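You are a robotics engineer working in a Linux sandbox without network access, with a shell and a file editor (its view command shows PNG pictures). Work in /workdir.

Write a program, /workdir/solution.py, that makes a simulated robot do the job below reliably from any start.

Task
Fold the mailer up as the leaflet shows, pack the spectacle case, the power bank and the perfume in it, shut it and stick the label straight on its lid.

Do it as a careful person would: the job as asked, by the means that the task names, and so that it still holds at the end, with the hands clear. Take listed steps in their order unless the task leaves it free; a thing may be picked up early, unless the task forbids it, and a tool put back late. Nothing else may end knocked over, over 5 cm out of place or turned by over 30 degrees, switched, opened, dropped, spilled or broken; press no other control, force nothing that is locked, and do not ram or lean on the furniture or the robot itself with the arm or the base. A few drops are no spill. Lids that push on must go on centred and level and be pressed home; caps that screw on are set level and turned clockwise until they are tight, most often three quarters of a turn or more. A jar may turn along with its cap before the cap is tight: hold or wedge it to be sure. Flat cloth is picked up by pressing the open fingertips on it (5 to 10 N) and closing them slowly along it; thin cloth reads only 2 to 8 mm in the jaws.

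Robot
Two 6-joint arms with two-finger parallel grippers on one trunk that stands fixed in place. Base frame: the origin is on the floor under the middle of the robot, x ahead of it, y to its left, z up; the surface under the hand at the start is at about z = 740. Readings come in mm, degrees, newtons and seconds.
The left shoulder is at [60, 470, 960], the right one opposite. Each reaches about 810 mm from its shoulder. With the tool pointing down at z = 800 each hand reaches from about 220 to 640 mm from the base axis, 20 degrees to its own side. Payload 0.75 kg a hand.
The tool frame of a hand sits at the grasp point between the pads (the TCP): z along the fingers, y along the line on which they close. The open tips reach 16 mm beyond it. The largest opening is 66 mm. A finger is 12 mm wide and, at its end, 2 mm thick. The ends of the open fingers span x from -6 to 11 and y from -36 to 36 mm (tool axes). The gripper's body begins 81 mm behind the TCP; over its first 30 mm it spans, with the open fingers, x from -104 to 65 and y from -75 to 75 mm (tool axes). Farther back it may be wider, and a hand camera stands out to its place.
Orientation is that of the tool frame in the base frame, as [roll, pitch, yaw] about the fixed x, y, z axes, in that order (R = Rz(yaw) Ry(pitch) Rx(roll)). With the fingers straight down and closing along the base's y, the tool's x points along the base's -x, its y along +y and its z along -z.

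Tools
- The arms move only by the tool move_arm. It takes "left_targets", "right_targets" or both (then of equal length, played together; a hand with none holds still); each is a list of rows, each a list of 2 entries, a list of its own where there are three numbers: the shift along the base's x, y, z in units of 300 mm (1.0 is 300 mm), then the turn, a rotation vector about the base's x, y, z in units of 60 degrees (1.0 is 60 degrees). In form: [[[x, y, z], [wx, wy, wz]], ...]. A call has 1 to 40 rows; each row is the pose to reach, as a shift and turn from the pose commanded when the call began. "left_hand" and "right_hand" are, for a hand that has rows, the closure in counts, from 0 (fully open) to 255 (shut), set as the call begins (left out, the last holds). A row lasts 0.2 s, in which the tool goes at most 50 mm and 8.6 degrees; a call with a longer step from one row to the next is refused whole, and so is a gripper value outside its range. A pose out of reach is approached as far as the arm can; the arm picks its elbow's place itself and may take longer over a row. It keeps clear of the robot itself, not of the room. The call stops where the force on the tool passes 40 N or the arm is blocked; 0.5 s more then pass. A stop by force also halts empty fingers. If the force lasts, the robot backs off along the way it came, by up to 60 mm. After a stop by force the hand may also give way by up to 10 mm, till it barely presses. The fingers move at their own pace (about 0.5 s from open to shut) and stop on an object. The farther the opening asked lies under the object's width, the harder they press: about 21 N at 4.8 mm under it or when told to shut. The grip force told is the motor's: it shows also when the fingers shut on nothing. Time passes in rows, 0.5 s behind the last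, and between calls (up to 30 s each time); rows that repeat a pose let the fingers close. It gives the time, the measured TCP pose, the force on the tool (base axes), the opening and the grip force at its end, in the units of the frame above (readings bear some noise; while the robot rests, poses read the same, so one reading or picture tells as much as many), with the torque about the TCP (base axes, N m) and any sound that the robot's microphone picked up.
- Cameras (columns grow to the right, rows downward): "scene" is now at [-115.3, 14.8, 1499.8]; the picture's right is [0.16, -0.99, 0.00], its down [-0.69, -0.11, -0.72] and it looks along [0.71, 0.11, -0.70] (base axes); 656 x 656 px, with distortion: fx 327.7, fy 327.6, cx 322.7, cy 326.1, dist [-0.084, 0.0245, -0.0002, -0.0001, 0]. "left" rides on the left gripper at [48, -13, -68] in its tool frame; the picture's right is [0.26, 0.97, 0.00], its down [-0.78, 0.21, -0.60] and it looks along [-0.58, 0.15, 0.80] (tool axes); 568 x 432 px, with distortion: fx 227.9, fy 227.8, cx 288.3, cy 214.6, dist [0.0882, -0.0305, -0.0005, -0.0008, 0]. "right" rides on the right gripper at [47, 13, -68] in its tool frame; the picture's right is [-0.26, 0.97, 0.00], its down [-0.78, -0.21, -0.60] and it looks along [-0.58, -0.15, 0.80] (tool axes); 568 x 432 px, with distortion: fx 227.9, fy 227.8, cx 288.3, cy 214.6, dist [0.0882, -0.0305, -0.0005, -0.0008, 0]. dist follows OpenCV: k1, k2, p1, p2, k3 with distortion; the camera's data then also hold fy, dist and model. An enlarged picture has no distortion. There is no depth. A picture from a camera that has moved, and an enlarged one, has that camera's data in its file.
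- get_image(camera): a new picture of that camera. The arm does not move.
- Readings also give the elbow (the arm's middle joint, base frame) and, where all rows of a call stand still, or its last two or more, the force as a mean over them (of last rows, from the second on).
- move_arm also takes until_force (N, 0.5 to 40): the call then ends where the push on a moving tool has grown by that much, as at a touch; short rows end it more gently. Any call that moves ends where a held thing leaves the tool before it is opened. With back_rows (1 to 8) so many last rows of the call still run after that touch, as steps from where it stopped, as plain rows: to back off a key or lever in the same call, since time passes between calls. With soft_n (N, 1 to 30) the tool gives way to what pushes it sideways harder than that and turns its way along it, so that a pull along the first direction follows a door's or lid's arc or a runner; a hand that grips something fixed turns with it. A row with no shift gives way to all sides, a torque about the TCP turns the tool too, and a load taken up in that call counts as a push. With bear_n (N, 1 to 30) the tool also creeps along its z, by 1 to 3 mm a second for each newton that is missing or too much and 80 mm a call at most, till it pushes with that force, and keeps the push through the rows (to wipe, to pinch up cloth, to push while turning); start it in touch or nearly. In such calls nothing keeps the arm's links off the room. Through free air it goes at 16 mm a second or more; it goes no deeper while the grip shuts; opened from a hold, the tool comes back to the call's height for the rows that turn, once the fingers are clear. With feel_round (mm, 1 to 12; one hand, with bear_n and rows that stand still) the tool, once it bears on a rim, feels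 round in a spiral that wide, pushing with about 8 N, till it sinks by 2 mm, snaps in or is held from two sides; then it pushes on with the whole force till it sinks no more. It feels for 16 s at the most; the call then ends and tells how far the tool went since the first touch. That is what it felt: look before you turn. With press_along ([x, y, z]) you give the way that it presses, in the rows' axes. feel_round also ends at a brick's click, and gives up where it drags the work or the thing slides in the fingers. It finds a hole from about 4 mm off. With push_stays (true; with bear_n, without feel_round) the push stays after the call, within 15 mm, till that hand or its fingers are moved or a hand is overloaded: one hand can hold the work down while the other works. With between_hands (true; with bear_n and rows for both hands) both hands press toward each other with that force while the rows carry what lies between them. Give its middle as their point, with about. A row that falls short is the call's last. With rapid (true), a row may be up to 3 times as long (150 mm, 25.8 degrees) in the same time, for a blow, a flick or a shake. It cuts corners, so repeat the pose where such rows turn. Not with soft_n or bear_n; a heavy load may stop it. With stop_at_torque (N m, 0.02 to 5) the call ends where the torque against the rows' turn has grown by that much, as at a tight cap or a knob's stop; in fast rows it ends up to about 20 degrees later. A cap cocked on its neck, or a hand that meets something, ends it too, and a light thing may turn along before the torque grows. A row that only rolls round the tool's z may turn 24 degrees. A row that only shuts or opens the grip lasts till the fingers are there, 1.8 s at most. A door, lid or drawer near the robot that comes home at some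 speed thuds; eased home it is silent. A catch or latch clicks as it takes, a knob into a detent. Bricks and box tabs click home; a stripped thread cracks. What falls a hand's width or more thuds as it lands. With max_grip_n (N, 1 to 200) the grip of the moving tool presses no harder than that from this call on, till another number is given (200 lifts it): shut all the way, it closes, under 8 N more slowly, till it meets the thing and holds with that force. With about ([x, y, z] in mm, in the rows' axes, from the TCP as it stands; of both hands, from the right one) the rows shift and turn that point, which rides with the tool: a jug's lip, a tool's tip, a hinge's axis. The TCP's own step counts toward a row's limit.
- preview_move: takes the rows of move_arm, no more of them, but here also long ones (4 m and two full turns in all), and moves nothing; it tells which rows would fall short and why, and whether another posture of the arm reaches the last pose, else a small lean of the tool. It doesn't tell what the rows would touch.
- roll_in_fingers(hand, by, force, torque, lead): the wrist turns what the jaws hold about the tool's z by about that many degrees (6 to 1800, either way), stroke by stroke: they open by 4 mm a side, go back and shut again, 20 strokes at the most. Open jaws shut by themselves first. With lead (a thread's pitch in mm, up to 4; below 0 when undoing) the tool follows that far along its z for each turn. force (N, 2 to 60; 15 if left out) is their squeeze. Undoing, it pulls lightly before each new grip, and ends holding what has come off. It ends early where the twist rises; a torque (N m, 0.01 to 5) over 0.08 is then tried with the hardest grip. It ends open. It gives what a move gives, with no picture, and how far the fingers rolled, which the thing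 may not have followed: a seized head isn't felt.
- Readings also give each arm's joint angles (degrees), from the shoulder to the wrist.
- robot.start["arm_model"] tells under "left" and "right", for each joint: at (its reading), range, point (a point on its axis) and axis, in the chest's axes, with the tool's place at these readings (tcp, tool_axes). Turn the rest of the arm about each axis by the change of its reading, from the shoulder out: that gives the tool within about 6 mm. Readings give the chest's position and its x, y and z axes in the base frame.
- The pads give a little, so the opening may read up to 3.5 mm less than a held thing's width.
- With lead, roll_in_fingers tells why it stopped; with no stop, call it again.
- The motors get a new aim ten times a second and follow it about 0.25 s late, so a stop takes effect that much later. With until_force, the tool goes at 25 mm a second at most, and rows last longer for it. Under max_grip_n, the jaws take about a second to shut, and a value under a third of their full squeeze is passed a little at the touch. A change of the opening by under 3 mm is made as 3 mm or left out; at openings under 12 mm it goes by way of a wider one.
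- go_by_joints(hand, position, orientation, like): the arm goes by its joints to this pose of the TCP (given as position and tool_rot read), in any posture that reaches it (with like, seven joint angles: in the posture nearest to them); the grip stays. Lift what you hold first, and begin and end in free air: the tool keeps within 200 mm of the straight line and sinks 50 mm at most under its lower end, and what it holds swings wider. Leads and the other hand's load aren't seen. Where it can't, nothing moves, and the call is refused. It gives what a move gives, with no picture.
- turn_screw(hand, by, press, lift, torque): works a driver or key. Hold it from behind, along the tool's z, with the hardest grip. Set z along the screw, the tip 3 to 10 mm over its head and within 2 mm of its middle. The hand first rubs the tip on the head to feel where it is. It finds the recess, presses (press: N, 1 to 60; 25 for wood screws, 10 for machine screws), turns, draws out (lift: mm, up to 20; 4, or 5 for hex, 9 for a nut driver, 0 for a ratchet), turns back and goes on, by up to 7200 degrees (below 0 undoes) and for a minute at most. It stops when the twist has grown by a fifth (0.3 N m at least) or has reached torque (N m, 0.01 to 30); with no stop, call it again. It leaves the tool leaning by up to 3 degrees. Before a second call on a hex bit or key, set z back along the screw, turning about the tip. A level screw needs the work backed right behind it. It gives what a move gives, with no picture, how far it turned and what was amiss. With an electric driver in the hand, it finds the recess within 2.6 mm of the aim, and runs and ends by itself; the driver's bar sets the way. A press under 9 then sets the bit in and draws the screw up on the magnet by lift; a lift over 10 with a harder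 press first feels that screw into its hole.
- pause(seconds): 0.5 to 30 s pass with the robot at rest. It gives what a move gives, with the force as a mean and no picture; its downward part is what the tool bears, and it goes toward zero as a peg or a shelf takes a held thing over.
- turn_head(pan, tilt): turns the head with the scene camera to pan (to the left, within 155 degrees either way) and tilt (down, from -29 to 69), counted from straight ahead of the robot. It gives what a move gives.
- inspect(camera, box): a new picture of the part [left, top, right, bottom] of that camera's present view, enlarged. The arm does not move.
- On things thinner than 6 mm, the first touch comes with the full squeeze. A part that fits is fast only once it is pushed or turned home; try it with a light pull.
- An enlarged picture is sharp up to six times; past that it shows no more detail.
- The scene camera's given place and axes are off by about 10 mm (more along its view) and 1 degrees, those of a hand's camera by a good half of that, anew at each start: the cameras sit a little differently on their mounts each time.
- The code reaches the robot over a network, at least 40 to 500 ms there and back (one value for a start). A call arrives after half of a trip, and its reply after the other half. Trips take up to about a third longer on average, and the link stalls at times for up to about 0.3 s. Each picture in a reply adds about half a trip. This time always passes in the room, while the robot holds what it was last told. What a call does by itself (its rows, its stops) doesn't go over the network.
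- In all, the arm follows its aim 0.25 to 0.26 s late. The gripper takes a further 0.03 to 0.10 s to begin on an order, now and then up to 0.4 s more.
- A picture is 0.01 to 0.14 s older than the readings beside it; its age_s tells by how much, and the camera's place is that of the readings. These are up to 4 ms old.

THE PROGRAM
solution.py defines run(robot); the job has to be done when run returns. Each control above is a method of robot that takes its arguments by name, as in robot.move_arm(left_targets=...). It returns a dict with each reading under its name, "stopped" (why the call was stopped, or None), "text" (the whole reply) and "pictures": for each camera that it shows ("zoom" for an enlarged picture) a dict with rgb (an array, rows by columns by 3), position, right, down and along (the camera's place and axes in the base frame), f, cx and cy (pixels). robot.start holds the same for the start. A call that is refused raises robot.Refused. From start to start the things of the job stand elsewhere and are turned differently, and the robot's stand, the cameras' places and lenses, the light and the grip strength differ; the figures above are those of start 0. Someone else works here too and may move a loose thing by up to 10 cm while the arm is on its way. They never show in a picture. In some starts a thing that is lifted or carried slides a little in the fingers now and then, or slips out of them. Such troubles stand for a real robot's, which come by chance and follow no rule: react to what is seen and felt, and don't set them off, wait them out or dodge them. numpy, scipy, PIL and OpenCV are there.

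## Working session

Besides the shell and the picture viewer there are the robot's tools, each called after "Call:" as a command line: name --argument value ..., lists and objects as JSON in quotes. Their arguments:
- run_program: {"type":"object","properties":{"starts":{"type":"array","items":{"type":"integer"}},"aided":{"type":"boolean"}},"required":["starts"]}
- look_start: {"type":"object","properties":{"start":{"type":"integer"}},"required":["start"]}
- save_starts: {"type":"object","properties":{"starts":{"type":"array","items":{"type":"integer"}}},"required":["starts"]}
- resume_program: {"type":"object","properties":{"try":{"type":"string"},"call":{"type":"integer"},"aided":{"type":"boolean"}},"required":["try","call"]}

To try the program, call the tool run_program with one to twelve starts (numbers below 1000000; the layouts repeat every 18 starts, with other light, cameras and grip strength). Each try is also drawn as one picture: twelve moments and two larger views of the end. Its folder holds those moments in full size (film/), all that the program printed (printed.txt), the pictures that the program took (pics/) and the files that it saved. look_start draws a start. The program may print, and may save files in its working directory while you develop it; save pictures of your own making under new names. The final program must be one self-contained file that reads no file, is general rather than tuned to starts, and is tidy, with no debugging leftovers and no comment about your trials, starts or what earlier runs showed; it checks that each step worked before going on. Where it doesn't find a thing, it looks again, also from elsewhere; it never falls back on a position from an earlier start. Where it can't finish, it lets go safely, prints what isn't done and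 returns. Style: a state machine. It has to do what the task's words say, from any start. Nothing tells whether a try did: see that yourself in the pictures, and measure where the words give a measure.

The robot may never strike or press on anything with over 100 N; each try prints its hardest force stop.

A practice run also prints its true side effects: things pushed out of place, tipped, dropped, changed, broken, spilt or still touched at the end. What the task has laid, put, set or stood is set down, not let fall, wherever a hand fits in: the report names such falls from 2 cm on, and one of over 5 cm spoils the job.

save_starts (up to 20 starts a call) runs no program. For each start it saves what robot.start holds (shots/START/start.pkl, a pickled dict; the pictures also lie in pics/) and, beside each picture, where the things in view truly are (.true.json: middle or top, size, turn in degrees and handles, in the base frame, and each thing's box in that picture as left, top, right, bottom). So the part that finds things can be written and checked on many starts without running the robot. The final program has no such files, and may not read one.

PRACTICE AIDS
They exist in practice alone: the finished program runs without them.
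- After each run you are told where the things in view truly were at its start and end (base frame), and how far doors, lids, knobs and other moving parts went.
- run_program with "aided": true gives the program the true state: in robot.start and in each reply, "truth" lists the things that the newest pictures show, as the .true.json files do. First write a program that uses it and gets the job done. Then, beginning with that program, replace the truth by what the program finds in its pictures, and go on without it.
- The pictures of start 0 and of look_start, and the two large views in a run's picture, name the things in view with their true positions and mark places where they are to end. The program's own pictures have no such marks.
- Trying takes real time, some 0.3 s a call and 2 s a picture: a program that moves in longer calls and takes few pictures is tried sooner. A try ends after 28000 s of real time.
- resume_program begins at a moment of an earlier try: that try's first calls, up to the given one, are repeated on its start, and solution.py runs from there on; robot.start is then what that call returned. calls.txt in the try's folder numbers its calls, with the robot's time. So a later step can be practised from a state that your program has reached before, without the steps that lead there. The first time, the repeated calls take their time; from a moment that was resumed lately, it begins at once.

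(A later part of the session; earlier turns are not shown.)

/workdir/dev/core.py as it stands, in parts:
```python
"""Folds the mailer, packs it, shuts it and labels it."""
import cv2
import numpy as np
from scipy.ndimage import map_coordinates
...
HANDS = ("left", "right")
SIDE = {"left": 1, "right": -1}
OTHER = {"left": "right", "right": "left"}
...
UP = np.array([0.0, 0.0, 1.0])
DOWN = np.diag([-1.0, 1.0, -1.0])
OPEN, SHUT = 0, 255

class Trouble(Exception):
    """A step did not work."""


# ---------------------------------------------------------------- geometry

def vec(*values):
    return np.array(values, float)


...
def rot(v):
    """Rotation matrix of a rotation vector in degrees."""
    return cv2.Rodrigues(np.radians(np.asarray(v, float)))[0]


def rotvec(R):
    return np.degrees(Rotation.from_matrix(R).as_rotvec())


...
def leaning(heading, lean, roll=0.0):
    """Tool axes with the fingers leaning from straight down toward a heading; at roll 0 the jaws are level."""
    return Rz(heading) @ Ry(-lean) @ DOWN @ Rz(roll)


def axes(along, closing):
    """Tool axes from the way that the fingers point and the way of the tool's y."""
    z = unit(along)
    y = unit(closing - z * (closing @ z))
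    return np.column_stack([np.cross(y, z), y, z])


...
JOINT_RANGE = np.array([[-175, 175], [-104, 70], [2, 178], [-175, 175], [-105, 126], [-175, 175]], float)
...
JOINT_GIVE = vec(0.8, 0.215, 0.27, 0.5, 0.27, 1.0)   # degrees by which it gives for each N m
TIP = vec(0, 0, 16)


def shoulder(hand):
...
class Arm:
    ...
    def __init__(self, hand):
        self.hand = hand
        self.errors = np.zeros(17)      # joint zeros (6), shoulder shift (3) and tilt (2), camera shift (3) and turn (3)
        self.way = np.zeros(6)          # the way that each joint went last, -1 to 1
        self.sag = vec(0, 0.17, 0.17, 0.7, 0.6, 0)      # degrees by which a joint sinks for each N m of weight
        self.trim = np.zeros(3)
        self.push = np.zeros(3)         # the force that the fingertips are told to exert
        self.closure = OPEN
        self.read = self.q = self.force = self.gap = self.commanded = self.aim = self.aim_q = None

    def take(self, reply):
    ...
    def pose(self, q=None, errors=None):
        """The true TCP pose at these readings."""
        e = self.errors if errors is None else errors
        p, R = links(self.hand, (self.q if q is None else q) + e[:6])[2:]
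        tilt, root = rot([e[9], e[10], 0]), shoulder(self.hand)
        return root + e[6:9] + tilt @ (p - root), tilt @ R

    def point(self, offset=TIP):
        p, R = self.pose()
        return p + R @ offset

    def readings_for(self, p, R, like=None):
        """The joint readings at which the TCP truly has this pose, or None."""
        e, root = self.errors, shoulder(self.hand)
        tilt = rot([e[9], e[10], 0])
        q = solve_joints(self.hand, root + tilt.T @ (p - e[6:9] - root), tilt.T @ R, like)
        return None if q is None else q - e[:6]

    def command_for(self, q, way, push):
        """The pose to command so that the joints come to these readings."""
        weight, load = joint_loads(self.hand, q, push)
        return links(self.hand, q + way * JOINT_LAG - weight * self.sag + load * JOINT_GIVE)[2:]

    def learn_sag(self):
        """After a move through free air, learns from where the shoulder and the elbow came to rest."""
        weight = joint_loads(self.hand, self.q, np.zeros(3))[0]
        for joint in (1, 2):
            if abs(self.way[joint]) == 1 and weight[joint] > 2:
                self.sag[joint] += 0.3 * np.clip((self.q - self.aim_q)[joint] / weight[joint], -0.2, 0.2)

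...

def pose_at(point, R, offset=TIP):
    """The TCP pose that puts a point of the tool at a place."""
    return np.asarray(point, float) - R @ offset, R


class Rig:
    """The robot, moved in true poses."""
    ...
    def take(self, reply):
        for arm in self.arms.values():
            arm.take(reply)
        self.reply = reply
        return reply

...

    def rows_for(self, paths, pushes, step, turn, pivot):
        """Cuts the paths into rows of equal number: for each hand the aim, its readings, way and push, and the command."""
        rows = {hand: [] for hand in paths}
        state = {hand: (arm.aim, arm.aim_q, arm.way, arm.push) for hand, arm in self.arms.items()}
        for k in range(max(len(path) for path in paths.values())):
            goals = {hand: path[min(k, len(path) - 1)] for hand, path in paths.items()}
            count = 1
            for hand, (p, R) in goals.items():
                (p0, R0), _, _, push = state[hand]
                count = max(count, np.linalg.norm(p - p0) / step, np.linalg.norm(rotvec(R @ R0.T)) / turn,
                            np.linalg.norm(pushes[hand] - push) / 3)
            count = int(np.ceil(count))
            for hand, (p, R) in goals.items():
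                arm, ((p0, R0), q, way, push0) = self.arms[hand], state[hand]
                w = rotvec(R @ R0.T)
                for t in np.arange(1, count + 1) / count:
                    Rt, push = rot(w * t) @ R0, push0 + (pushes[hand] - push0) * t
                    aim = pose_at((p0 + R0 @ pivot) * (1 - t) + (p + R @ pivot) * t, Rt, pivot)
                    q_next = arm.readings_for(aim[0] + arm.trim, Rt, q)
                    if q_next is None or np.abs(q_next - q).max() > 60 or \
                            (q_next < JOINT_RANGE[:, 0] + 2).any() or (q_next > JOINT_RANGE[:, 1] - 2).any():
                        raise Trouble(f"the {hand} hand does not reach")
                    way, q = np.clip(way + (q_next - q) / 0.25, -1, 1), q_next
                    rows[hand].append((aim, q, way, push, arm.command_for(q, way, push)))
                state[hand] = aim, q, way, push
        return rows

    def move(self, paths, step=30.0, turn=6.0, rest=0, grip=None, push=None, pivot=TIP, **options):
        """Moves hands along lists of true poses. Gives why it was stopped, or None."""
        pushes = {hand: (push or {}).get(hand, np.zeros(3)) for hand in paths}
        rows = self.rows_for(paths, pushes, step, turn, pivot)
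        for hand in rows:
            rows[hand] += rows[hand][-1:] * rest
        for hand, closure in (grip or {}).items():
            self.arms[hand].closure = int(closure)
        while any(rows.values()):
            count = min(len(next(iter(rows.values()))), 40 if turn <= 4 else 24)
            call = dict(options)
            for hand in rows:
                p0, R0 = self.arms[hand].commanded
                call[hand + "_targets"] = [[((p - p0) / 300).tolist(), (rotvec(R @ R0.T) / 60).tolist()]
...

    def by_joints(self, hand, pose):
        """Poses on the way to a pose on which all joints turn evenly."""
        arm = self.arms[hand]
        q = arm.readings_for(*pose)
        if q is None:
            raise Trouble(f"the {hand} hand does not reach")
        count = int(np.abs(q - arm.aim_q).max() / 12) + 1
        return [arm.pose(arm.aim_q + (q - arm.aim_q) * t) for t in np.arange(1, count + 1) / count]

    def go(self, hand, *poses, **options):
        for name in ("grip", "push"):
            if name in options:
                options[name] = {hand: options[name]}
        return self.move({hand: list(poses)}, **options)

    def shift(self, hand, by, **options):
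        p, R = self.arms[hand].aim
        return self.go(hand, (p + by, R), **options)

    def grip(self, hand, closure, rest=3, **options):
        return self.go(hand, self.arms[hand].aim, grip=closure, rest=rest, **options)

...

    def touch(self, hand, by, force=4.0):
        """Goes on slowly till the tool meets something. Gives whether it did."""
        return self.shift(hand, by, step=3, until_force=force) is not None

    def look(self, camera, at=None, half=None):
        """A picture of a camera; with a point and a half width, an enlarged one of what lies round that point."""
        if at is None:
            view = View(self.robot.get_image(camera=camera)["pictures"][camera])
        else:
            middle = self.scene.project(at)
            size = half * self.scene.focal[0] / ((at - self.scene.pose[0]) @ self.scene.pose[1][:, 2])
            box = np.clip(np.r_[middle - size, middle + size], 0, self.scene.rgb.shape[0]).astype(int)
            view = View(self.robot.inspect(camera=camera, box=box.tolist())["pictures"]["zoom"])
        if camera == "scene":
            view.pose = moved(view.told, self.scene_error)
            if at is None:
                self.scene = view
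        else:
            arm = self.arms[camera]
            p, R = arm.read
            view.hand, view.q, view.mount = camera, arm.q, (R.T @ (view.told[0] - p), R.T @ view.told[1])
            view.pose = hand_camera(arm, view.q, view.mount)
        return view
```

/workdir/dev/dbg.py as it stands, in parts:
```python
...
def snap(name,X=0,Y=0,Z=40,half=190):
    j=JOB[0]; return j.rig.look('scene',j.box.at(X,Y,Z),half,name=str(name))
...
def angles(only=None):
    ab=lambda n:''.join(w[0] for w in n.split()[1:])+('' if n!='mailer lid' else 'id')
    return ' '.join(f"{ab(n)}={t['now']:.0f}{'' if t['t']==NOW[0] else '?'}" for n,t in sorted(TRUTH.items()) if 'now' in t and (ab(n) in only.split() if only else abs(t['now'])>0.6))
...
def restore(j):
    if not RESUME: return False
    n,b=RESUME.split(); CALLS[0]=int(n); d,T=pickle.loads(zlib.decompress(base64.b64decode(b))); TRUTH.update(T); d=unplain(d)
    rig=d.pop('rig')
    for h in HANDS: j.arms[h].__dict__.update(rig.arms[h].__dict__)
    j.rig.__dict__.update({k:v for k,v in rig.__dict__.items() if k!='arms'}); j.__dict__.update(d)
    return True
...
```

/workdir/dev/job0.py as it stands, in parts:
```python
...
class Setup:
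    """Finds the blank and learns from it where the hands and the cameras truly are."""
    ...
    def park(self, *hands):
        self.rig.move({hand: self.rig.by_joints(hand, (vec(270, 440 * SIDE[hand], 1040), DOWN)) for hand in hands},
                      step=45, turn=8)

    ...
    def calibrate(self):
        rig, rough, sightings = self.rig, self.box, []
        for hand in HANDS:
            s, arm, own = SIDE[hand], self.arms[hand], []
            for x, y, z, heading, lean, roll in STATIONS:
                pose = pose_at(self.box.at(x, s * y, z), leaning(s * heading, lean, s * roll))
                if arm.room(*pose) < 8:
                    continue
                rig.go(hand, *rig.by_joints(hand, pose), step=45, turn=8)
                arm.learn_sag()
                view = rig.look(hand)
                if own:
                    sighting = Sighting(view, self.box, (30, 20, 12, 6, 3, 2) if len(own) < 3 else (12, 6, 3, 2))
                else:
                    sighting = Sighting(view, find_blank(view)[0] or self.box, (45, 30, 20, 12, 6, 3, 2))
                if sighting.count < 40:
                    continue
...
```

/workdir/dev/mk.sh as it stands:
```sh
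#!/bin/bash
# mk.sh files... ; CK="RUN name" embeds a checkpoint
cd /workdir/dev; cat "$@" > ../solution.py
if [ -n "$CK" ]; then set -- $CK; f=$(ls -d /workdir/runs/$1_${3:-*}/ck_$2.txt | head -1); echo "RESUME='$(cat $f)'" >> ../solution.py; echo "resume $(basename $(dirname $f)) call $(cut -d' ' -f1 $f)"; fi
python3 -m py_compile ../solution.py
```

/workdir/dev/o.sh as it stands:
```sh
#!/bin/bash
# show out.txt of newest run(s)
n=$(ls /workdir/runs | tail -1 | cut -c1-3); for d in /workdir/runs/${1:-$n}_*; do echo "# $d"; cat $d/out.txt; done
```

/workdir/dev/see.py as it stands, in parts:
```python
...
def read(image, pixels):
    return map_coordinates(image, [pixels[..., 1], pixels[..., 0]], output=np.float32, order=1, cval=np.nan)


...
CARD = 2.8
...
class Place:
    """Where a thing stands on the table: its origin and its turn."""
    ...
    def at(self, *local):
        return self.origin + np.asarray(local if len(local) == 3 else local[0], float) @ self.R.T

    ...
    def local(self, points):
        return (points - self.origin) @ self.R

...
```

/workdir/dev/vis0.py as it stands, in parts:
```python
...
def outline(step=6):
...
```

```bash
cd /workdir/dev
python3 - <<'E'
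s=open('core.py').read()
a=s.index("    def rows_for(self"); b=s.index("    def by_joints(self")
new='''    def rows_for(self, paths, pushes, step, turn, pivot):
        """Cuts the paths into rows; a row gives for each hand the aim, its readings, way and push, and the command."""
        rows = [{hand: Row(arm.aim, arm.aim_q, arm.way, arm.push, arm.commanded)
                 for hand, arm in self.arms.items() if hand in paths}]
        for k in range(max(len(path) for path in paths.values())):
            start = rows[-1]
            goals = {hand: path[min(k, len(path) - 1)] for hand, path in paths.items()}
            count = int(np.ceil(max(max(span(start[hand].aim, goal, step, turn), 1,
                                        np.linalg.norm(pushes[hand] - start[hand].push) / 3)
                                    for hand, goal in goals.items())))
            for t in np.arange(1, count + 1) / count:
                last = rows[-1]
                row = {hand: self.arms[hand].row_after(last[hand], between(start[hand].aim, goal, t, pivot),
                                                       start[hand].push * (1 - t) + pushes[hand] * t)
                       for hand, goal in goals.items()}
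                parts = int(max(span(last[hand].command, row[hand].command, 48, 8.3) for hand in row)) + 1
                rows += [{hand: row[hand]._replace(command=between(last[hand].command, row[hand].command, n / parts))
                          for hand in row} for n in range(1, parts + 1)]
        return rows[1:]

    def move(self, paths, step=40.0, turn=7.0, rest=0, grip=None, push=None, pivot=TIP, **options):
        """Moves hands along lists of true poses."""
        rows = self.rows_for(paths, {hand: (push or {}).get(hand, np.zeros(3)) for hand in paths}, step, turn, pivot)
        rows += rows[-1:] * rest
        for hand, gap in (grip or {}).items():
            self.arms[hand].opening = gap
        while rows:
            count = sum(1 for _ in takewhile(lambda row: all(span(self.arms[hand].commanded, row[hand].command, 1e4, 160) < 1
                                                             for hand in row), rows[:40]))
            call, done, rows = dict(options), rows[:count], rows[count:]
            for hand in paths:
                p0, R0 = self.arms[hand].commanded
                call[hand + "_targets"] = [[((p - p0) / 300).tolist(), (rotvec(R @ R0.T) / 60).tolist()]
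                                           for p, R in (row[hand].command for row in done)]
                call[hand + "_hand"] = round(255 * (1 - self.arms[hand].opening / OPEN))
            reply = self.take(self.robot.move_arm(**call))
            for hand, row in done[-1].items():
                arm = self.arms[hand]
                arm.aim, arm.aim_q, arm.way, arm.push, arm.commanded = row
            if reply["stopped"] or "out of reach" in reply["text"]:
                for arm in self.arms.values():
                    arm.start_over()
                raise Halt(reply["stopped"] or "a hand fell short of its way")

'''
s=s[:a]+new+s[b:]
s=s.replace('''    def learn_sag(self):''','''    def row_after(self, last, aim, push):
        q = self.readings_for(aim[0] + self.trim, aim[1], last.q)
        if q is None or np.abs(q - last.q).max() > 60 or (np.abs(q - JOINT_RANGE.mean(1)) > np.ptp(JOINT_RANGE, axis=1) / 2 - 2).any():
            raise Trouble(f"the {self.hand} hand does not reach")
        way = np.clip(last.way + (q - last.q) / 0.25, -1, 1)
        return Row(aim, q, way, push, self.command_for(q, way, push))

    def start_over(self):
        """Aims at where the tool is, as the robot does after a stop."""
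        self.commanded, self.aim, self.aim_q = self.read, self.pose(), self.q
        self.way, self.trim, self.push = np.zeros(6), np.zeros(3), np.zeros(3)

    def learn_sag(self):''')
s=s.replace('''def pose_at(point''','''def span(a, b, step, turn):
    """How many steps of these sizes lie between two poses."""
    return max(np.linalg.norm(b[0] - a[0]) / step, np.linalg.norm(rotvec(b[1] @ a[1].T)) / turn)


def between(a, b, t, pivot=np.zeros(3)):
    """A pose between two, with a point of the tool on a straight line."""
    return pose_at((a[0] + a[1] @ pivot) * (1 - t) + (b[0] + b[1] @ pivot) * t, rot(rotvec(b[1] @ a[1].T) * t) @ a[1], pivot)


def pose_at(point''')
s=s.replace('import cv2\n','from collections import namedtuple\nfrom itertools import takewhile\n\nimport cv2\n')
s=s.replace('OPEN, SHUT = 0, 255','OPEN, SHUT = 66.0, 0.0')
s=s.replace('self.closure = OPEN','self.opening = OPEN')
s=s.replace('''    """A step did not work."""
''','''    """A step did not work."""


class Halt(Trouble):
    """A move was stopped or fell short."""
''')
s=s.replace('''TIP = vec(0, 0, 16)
''','''TIP = vec(0, 0, 16)
Row = namedtuple("Row", "aim q way push command")
''')
s=s.replace('''    def grip(self, hand, closure, rest=3, **options):
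        return self.go(hand, self.arms[hand].aim, grip=closure, rest=rest, **options)''','''    def grip(self, hand, opening, rest=2, **options):
        self.go(hand, self.arms[hand].aim, grip=opening, rest=rest, **options)''')
a=s.index("    def touch(self"); b=s.index("    def look(self")
s=s[:a]+s[b:]
s=s.replace("        return self.move({hand: list(poses)}","        self.move({hand: list(poses)}").replace("        return self.go(hand, (p + by","        self.go(hand, (p + by")
open('core.py','w').write(s)
E
cat > model.py <<'E'


# ---------------------------------------------------------------- the mailer's panels

# Each panel of the left half: its parent, the flat way from its crease outward, the crease's distance that way, and its
# flat outline. Panels whose outline begins on the middle line span both halves.
PANELS = {
    "base": (None, (0, 0), 0, [(-59, 0), (-59, 98), (59, 98), (59, 0)]),
    "front": ("base", (-1, 0), 59, [(-121.5, 0), (-121.5, 95), (-59, 95), (-59, 0)]),
    "back": ("base", (1, 0), 59, [(59, 0), (59, 95), (122, 95), (122, 0)]),
    "lid": ("back", (1, 0), 122, [(122, 0), (122, 86.5), (238.5, 86.5), (238.5, 0)]),
    "tuck": ("lid", (1, 0), 238.5, [(238.5, 0), (238.5, 82), (274, 82), (288, 76), (295, 61), (295, 0)]),
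    "front ear": ("front", (0, 1), 95, [(-119.6, 95), (-118, 124), (-104, 148), (-66.5, 148), (-62.3, 144), (-62.3, 95)]),
    "back ear": ("back", (0, 1), 95, [(62.3, 95), (62.3, 144), (66.5, 148), (104, 148), (118, 124), (119.6, 95)]),
    "outer": ("base", (0, 1), 98, [(-60.3, 98), (-60.3, 161), (60.3, 161), (60.3, 98)]),
    "top": ("outer", (0, 1), 161, [(-56, 161), (-56, 168), (56, 168), (56, 161)]),
    "inner": ("top", (0, 1), 168, [(-56, 168), (-53, 226), (53, 226), (56, 168)]),
    "wing": ("lid", (0, 1), 86.5, [(126, 86.5), (128, 99), (137, 112.7), (161, 132), (174.5, 140), (211.5, 140), (231, 87.5)]),
}
MIRROR = {"left": vec(1, 1, 1), "right": vec(1, -1, 1)}


def folded(panel, angles, points):
    """Where flat points (x, y, z) of a panel of the left half lie with the creases at these angles."""
    points = np.asarray(points, float)
    while panel != "base":
        parent, (x, y), distance, _ = PANELS[panel]
        crease = vec(x * distance, y * distance, CARD / 2)
        points = crease + (points - crease) @ rot(vec(y, -x, 0) * angles.get(panel, 0.0)).T
        panel = parent
    return points
E
cat > dry.py <<'E'
# dry-run checker: exec after the solution's code
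import sys
np.set_printoptions(precision=0,suppress=True,linewidth=200)
def say(*a): print(*a)
def hand_boxes(g):
    B=[]
    for s in (1,-1):
        for z0 in (16,10,2,-8,-20,-34,-50):
            z1={16:10,10:2,2:-8,-8:-20,-20:-34,-34:-50,-50:-70}[z0]; d=min(66,16-(z0+z1)/2)
            y=sorted([s*(g/2+d*0.12),s*(g/2+2+d*0.39)]); B.append(('finger' if z0<10 else 'tip',(-5-d*0.39,y[0],z1),(5+d*0.39,y[1],z0)))
    return B+[('rail',(-35,-78,-105),(35,78,-70)),('block',(-104,-25,-135),(-35,25,-85)),('cam',(35,-25,-85),(65,25,-60)),('wrist',(-38,-38,-215),(38,38,-105))]
def cloud(pose,g,skip=('tip',)):
    P=[]
    for n,lo,hi in hand_boxes(g):
        if n in skip: continue
        k=2 if n=='finger' else 4
        P.append(np.stack(np.meshgrid(*[np.linspace(a,b,k) for a,b in zip(lo,hi)]),-1).reshape(-1,3))
    return pose[0]+np.vstack(P)@pose[1].T
def dist(P,pose,g,skip=()):
    L=(P-pose[0])@pose[1]; best=(1e9,'')
    for n,lo,hi in hand_boxes(g):
        if n in skip: continue
        d=np.maximum(np.array(lo)-L,L-np.array(hi)); d=np.linalg.norm(np.maximum(d,0),axis=1)+np.minimum(d.max(1),0)
        if d.min()<best[0]: best=(d.min(),n)
    return best
def panel_points(name):
    poly=np.array(PANELS[name][3],np.float32); lo,hi=poly.min(0),poly.max(0)
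    G=np.stack(np.meshgrid(*[np.linspace(a,b,int((b-a)/6)+2) for a,b in zip(lo,hi)]),-1).reshape(-1,2)
    G=np.array([p for p in G if cv2.pointPolygonTest(poly,(float(p[0]),float(p[1])),True)>=-0.1]+list(poly))
    return np.c_[G,np.full(len(G),1.4)]
PP={n:panel_points(n) for n in PANELS}
STATE={'left':{},'right':{}}; DRY=[None]; FRAMES=[]
def state(side=None,**k):
    for h in ([side] if side else HANDS): STATE[h].update({n.replace('_',' '):v for n,v in k.items()})
class DryRobot:
    start=None
    def move_arm(s,**k): s.rows+=len(k.get('left_targets') or k.get('right_targets')); s.calls+=1; return dict(stopped=None,text='')
    def pause(s,**k): return dict(stopped=None,text='')
    rows=0; calls=0
def dry_take(rig,reply):
    return reply
Rig.take=dry_take
_move=Rig.move; _rows=Rig.rows_for
def dry_rows(rig,paths,*a):
    rows=_rows(rig,paths,*a); rig.last_rows=rows; return rows
Rig.rows_for=dry_rows
def dry_move(rig,paths,**k):
    _move(rig,paths,**k); j=DRY[0]; rows=rig.last_rows
    for h in HANDS: rig.arms[h].q=rig.arms[h].aim_q; rig.arms[h].gap=rig.arms[h].opening; rig.arms[h].force=np.zeros(3)
    f=sys._getframe(1)
    while f.f_code.co_name in('go','shift','grip','stroke','strokes','reach_to','settle'): f=f.f_back
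    for h in paths:
        g=rig.arms[h].opening; Q=np.array([r[h].q for r in rows]); o=OTHER[h]; out={}
        def rec(n,v,w=''):
            if v<out.get(n,(1e9,))[0]: out[n]=(v,w)
        for r in rows[::2]+rows[-1:]:
            P=cloud(r[h].aim,g); Bd=cloud(r[h].aim,g,('tip','finger'))
            rec('table',Bd[:,2].min()-740); rec('platform',np.maximum(P[:,0]-185,P[:,2]-836).min())
            rec('other',dist(P,r[o].aim if o in r else rig.arms[o].aim,rig.arms[o].opening)[0])
            rec('far',640-P[:,0].max())
            rec('items',np.maximum(250-P[:,1],P[:,2]-768).min())
            for side in HANDS:
                for n in PANELS:
                    if n in('base','top'): continue
                    W=j.box.at(folded(n,STATE[side],PP[n])*MIRROR[side])
                    if W[:,2].max()<746 or np.linalg.norm(W-r[h].aim[0],axis=1).min()>200: continue
                    d,w=dist(W,r[h].aim,g,('tip',)); rec(side[0]+'.'+n,d+(6 if w=='finger' else 0),w)
        warn=' '.join(f"{n}{'/'+w if w else ''}={v-(6 if w=='finger' else 0):.0f}" for n,(v,w) in out.items() if v<(25 if n=='other' else 8))
        room=min((Q-JOINT_RANGE[:,0]).min(),(JOINT_RANGE[:,1]-Q).min())
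        if room<12: warn+=f' ROOM={room:.0f}'
        if np.abs(Q[:,4]).min()<13: warn+=f' Q5={np.abs(Q[:,4]).min():.0f}'
        if Q[-1,4]<0: warn+=' FLIPPED'
        if Q[:,2].min()<28: warn+=f' STRETCH={Q[:,2].min():.0f}'
        if warn or VERBOSE: print(f"{f.f_code.co_name}:{f.f_lineno} {h[0]} n={len(rows)}",j.box.local(rig.arms[h].point()),Q[-1],warn)
Rig.move=dry_move
VERBOSE=False
def dry_job(cls,x,y,a=0):
    j=DRY[0]=cls(DryRobot()); j.box=Place(x,y,a)
    for h,arm in j.arms.items():
        arm.aim=(vec(270,440*SIDE[h],1040),DOWN); arm.q=arm.aim_q=arm.readings_for(*arm.aim); arm.commanded=arm.aim; arm.sag*=0
    return j
E
cat > e12.py <<'E'
@guarded
def run(robot):
    j=JOB[0]=Setup(robot); rig=j.rig; restore(j); B=j.box; a=B.angle
    L,R=j.arms['left'],j.arms['right']
    for A in (L,R): A.opening=0
    for g in (66,50,40,30,20,14,10,6,0):
        rig.grip('right',g); say(g,R.gap)
    def go(X,*pts,step=8):
        rig.go('left',*[pose_at(B.at(X,Y,Z),leaning(a-90,ln,-90)) for Y,Z,ln in pts],step=step)
    arc=lambda Y0,r,t,n=0:(Y0+r*np.cos(np.radians(t))+n*np.sin(np.radians(t)),1.5+r*np.sin(np.radians(t))-n*np.cos(np.radians(t)))
    X=86
    def st(tag): snap(tag,X,95,30,110); say(tag,angles('lbe bw'))
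    for T in (75,55,30,8):
        go(X,(150,70,25),(80,75,5),(82,48,0),step=25)
        go(X,*[(*arc(95,48,t,-6),0) for t in np.linspace(90,T,5)]); st(T)
        go(X,*[(*arc(95,48,t,-6),0) for t in np.linspace(T,95,5)],step=15); st('back')
        go(X,(82,75,0),step=25)
    go(X,(170,75,30),(165,15,35),step=25)
    for T in (100,130):
        go(X,*[(*arc(95,42,t,3),35) for t in np.linspace(25,T,8)]); st(T)
        go(X,*[(*arc(95,42,t,3),35) for t in np.linspace(T,25,6)],step=15); st('back')
    go(X,(165,100,20),step=25)
    for z in (760,800,830,860):
        p,Rr=pose_at(vec(330,200,z-16),axes(-UP,vec(-1,0,0))); p0,R0=L.commanded
        rows=[[((p+vec(-k*4,0,0)-p0)/300).tolist(),(rotvec(Rr@R0.T)/60).tolist()] for k in range(40)]
        say(z,robot.preview_move(left_targets=rows)['text'][:330])
E
sed -i 's/, step=45, turn=8)/)/; s/                      step=45, turn=8)/                      )/' job0.py; CK="017 ear" ./mk.sh core.py see.py model.py job0.py dbg.py e12.py
```

```text
resume 017_start8 call 85
```

Call:
resume_program --try "017_start8" --call 85 --aided true

```text
start 8: the program ran to its end; ended at 237 s after 47 calls; force stops 0; side effects: lp box back is still touched; picture: runs/019_start8/film.png
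truly, at the start (base frame, mm): mailer middle [331.0, 29.0, 741.0], turned -85.0 degrees; spectacle case middle [365.0, 404.0, 753.0], turned -94.0 degrees; mailer inside top [335.0, 29.0, 743.0], turned -85.0 degrees; power bank middle [522.0, 293.0, 750.0], turned -154.0 degrees; perfume middle [411.0, 292.0, 753.0], turned -17.0 degrees; label middle [397.0, -391.0, 815.0], turned -86.0 degrees; mailer left inner wall middle [315.0, 227.0, 741.0], turned to 0.0 degrees (shut 90.0, open 0.0); mailer right front ear middle [251.0, -99.0, 741.0], turned to -0.0 degrees (shut 90.0, open 0.0); mailer right outer wall middle [341.0, -101.0, 741.0], turned to -0.0 degrees (shut 90.0, open 0.0); mailer left wall top middle [318.0, 193.0, 741.0], turned to 0.0 degrees (shut 90.0, open 0.0); mailer front wall middle [241.0, 21.0, 741.0], turned to 0.0 degrees (shut 90.0, open 0.0); mailer left back ear middle [410.0, 156.0, 741.0], turned to 0.0 degrees (shut 90.0, open 0.0); mailer right wall top middle [343.0, -136.0, 741.0], turned to 0.0 degrees (shut 90.0, open 0.0); mailer left lid wing middle [501.0, 153.0, 741.0], turned to 0.0 degrees (shut 90.0, open 0.0); mailer right inner wall middle [346.0, -170.0, 741.0], turned to 0.0 degrees (shut 90.0, open 0.0); mailer left outer wall middle [320.0, 158.0, 741.0], turned to -0.0 degrees (shut 90.0, open 0.0)
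truly, at the end (base frame, mm): mailer middle [328.0, 20.0, 741.0], turned -87.0 degrees; spectacle case middle [365.0, 404.0, 753.0], turned -94.0 degrees; mailer inside top [332.0, 21.0, 743.0], turned -87.0 degrees; power bank middle [522.0, 293.0, 750.0], turned -154.0 degrees; perfume middle [411.0, 292.0, 753.0], turned -17.0 degrees; label middle [397.0, -391.0, 815.0], turned -86.0 degrees; mailer back wall middle [419.0, 25.0, 741.0], turned to -0.0 degrees (shut 90.0, open 0.0); mailer lid middle [507.0, 31.0, 741.0], turned to 0.0 degrees (shut 90.0, open 0.0); mailer left back ear middle [411.0, 124.0, 767.0], turned to 81.1 degrees (shut 90.0, open 0.0); mailer right back ear middle [424.0, -96.0, 742.0], turned to 0.1 degrees (shut 90.0, open 0.0); mailer right lid wing middle [514.0, -80.0, 742.0], turned to 0.1 degrees (shut 90.0, open 0.0); mailer left inner wall middle [317.0, 219.0, 742.0], turned to -0.0 degrees (shut 90.0, open 0.0); mailer left wall top middle [319.0, 185.0, 742.0], turned to 0.0 degrees (shut 90.0, open 0.0); mailer left lid wing middle [502.0, 141.0, 742.0], turned to 0.2 degrees (shut 90.0, open 0.0); mailer left outer wall middle [321.0, 150.0, 742.0], turned to 0.1 degrees (shut 90.0, open 0.0); mailer right outer wall middle [335.0, -109.0, 741.0], turned to -0.0 degrees (shut 90.0, open 0.0)
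truly, parts that move: mailer left inner wall turns from 90 (shut) to 0 (open) degrees: 0 at the start, 0 to 0 on the way, -0 at the end; mailer right front ear turns from 90 (shut) to 0 (open) degrees: -0 at the start, -0 to -0 on the way, -0 at the end; mailer right outer wall turns from 90 (shut) to 0 (open) degrees: -0 at the start, -0 to -0 on the way, -0 at the end; mailer left wall top turns from 90 (shut) to 0 (open) degrees: 0 at the start, 0 to 0 on the way, 0 at the end; mailer front wall turns from 90 (shut) to 0 (open) degrees: 0 at the start, 0 to 0 on the way, 0 at the end; mailer left back ear turns from 90 (shut) to 0 (open) degrees: 0 at the start, 0 to 166.3 on the way, 81.1 at the end; mailer right wall top turns from 90 (shut) to 0 (open) degrees: 0 at the start, 0 to 0 on the way, -0 at the end; mailer left lid wing turns from 90 (shut) to 0 (open) degrees: 0 at the start, 0 to 0.2 on the way, 0.2 at the end
```

```bash
cd /workdir; dev/o.sh | cut -c1-400
```

```text
# /workdir/runs/019_start8
66 64.2
50 49.4
40 39.3
30 29.4
20 19.0
14 13.5
10 9.9
6 4.9
0 0.0
75 bw=-0 lbe=66
back bw=-0 lbe=70
55 bw=-0 lbe=47
back bw=-0 lbe=70
30 bw=-0 lbe=66
back bw=-0 lbe=94
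8 bw=-0 lbe=61
back bw=-0 lbe=93
100 bw=-0 lbe=84
back bw=-0 lbe=81
130 bw=-0 lbe=114
back bw=-0 lbe=81
760 left hand would fall short: row 22, 23, 24, 25, 26, 27, 28, 29, 30, 31, 32, 33, 34, 35, 36, 37, 38, 39, 40 (row 22: the arm would meet the robot's body; short by 7.0 mm and 0.0 degrees; no clear posture reaches the last pose from here)
800 left hand would fall short: row 35, 36, 37, 38, 39, 40 (row 35: the arm would meet the robot's body; short by 6.0 mm and 0.0 degrees; no clear posture reaches the last pose from here)
830 left hand would fall short: row 38, 39, 40 (row 38: the arm would meet the robot's body; short by 5.0 mm and 0.0 degrees; no clear posture reaches the last pose from here)
860 every row is in reach
real 108 robot 235.3 calls 132
```

```bash
cd /workdir; ls; ls dev
```

```text
__pycache__
dev
parts.py
pics
runs
shots
solution.py
start0
summ.py
cal.pkl
core.py
dbg.py
dry.py
e1.py
e10.py
e11.py
e12.py
e2.py
e3.py
e4.py
e5.py
e6.py
e7.py
e8.py
e9.py
job0.py
lib0.py
mk.sh
model.py
o.sh
see.py
t1.py
t10.py
t11.py
t12.py
t2.py
t3.py
t4.py
t5.py
t6.py
t7.py
t8.py
t9.py
v.py
vis0.py
```

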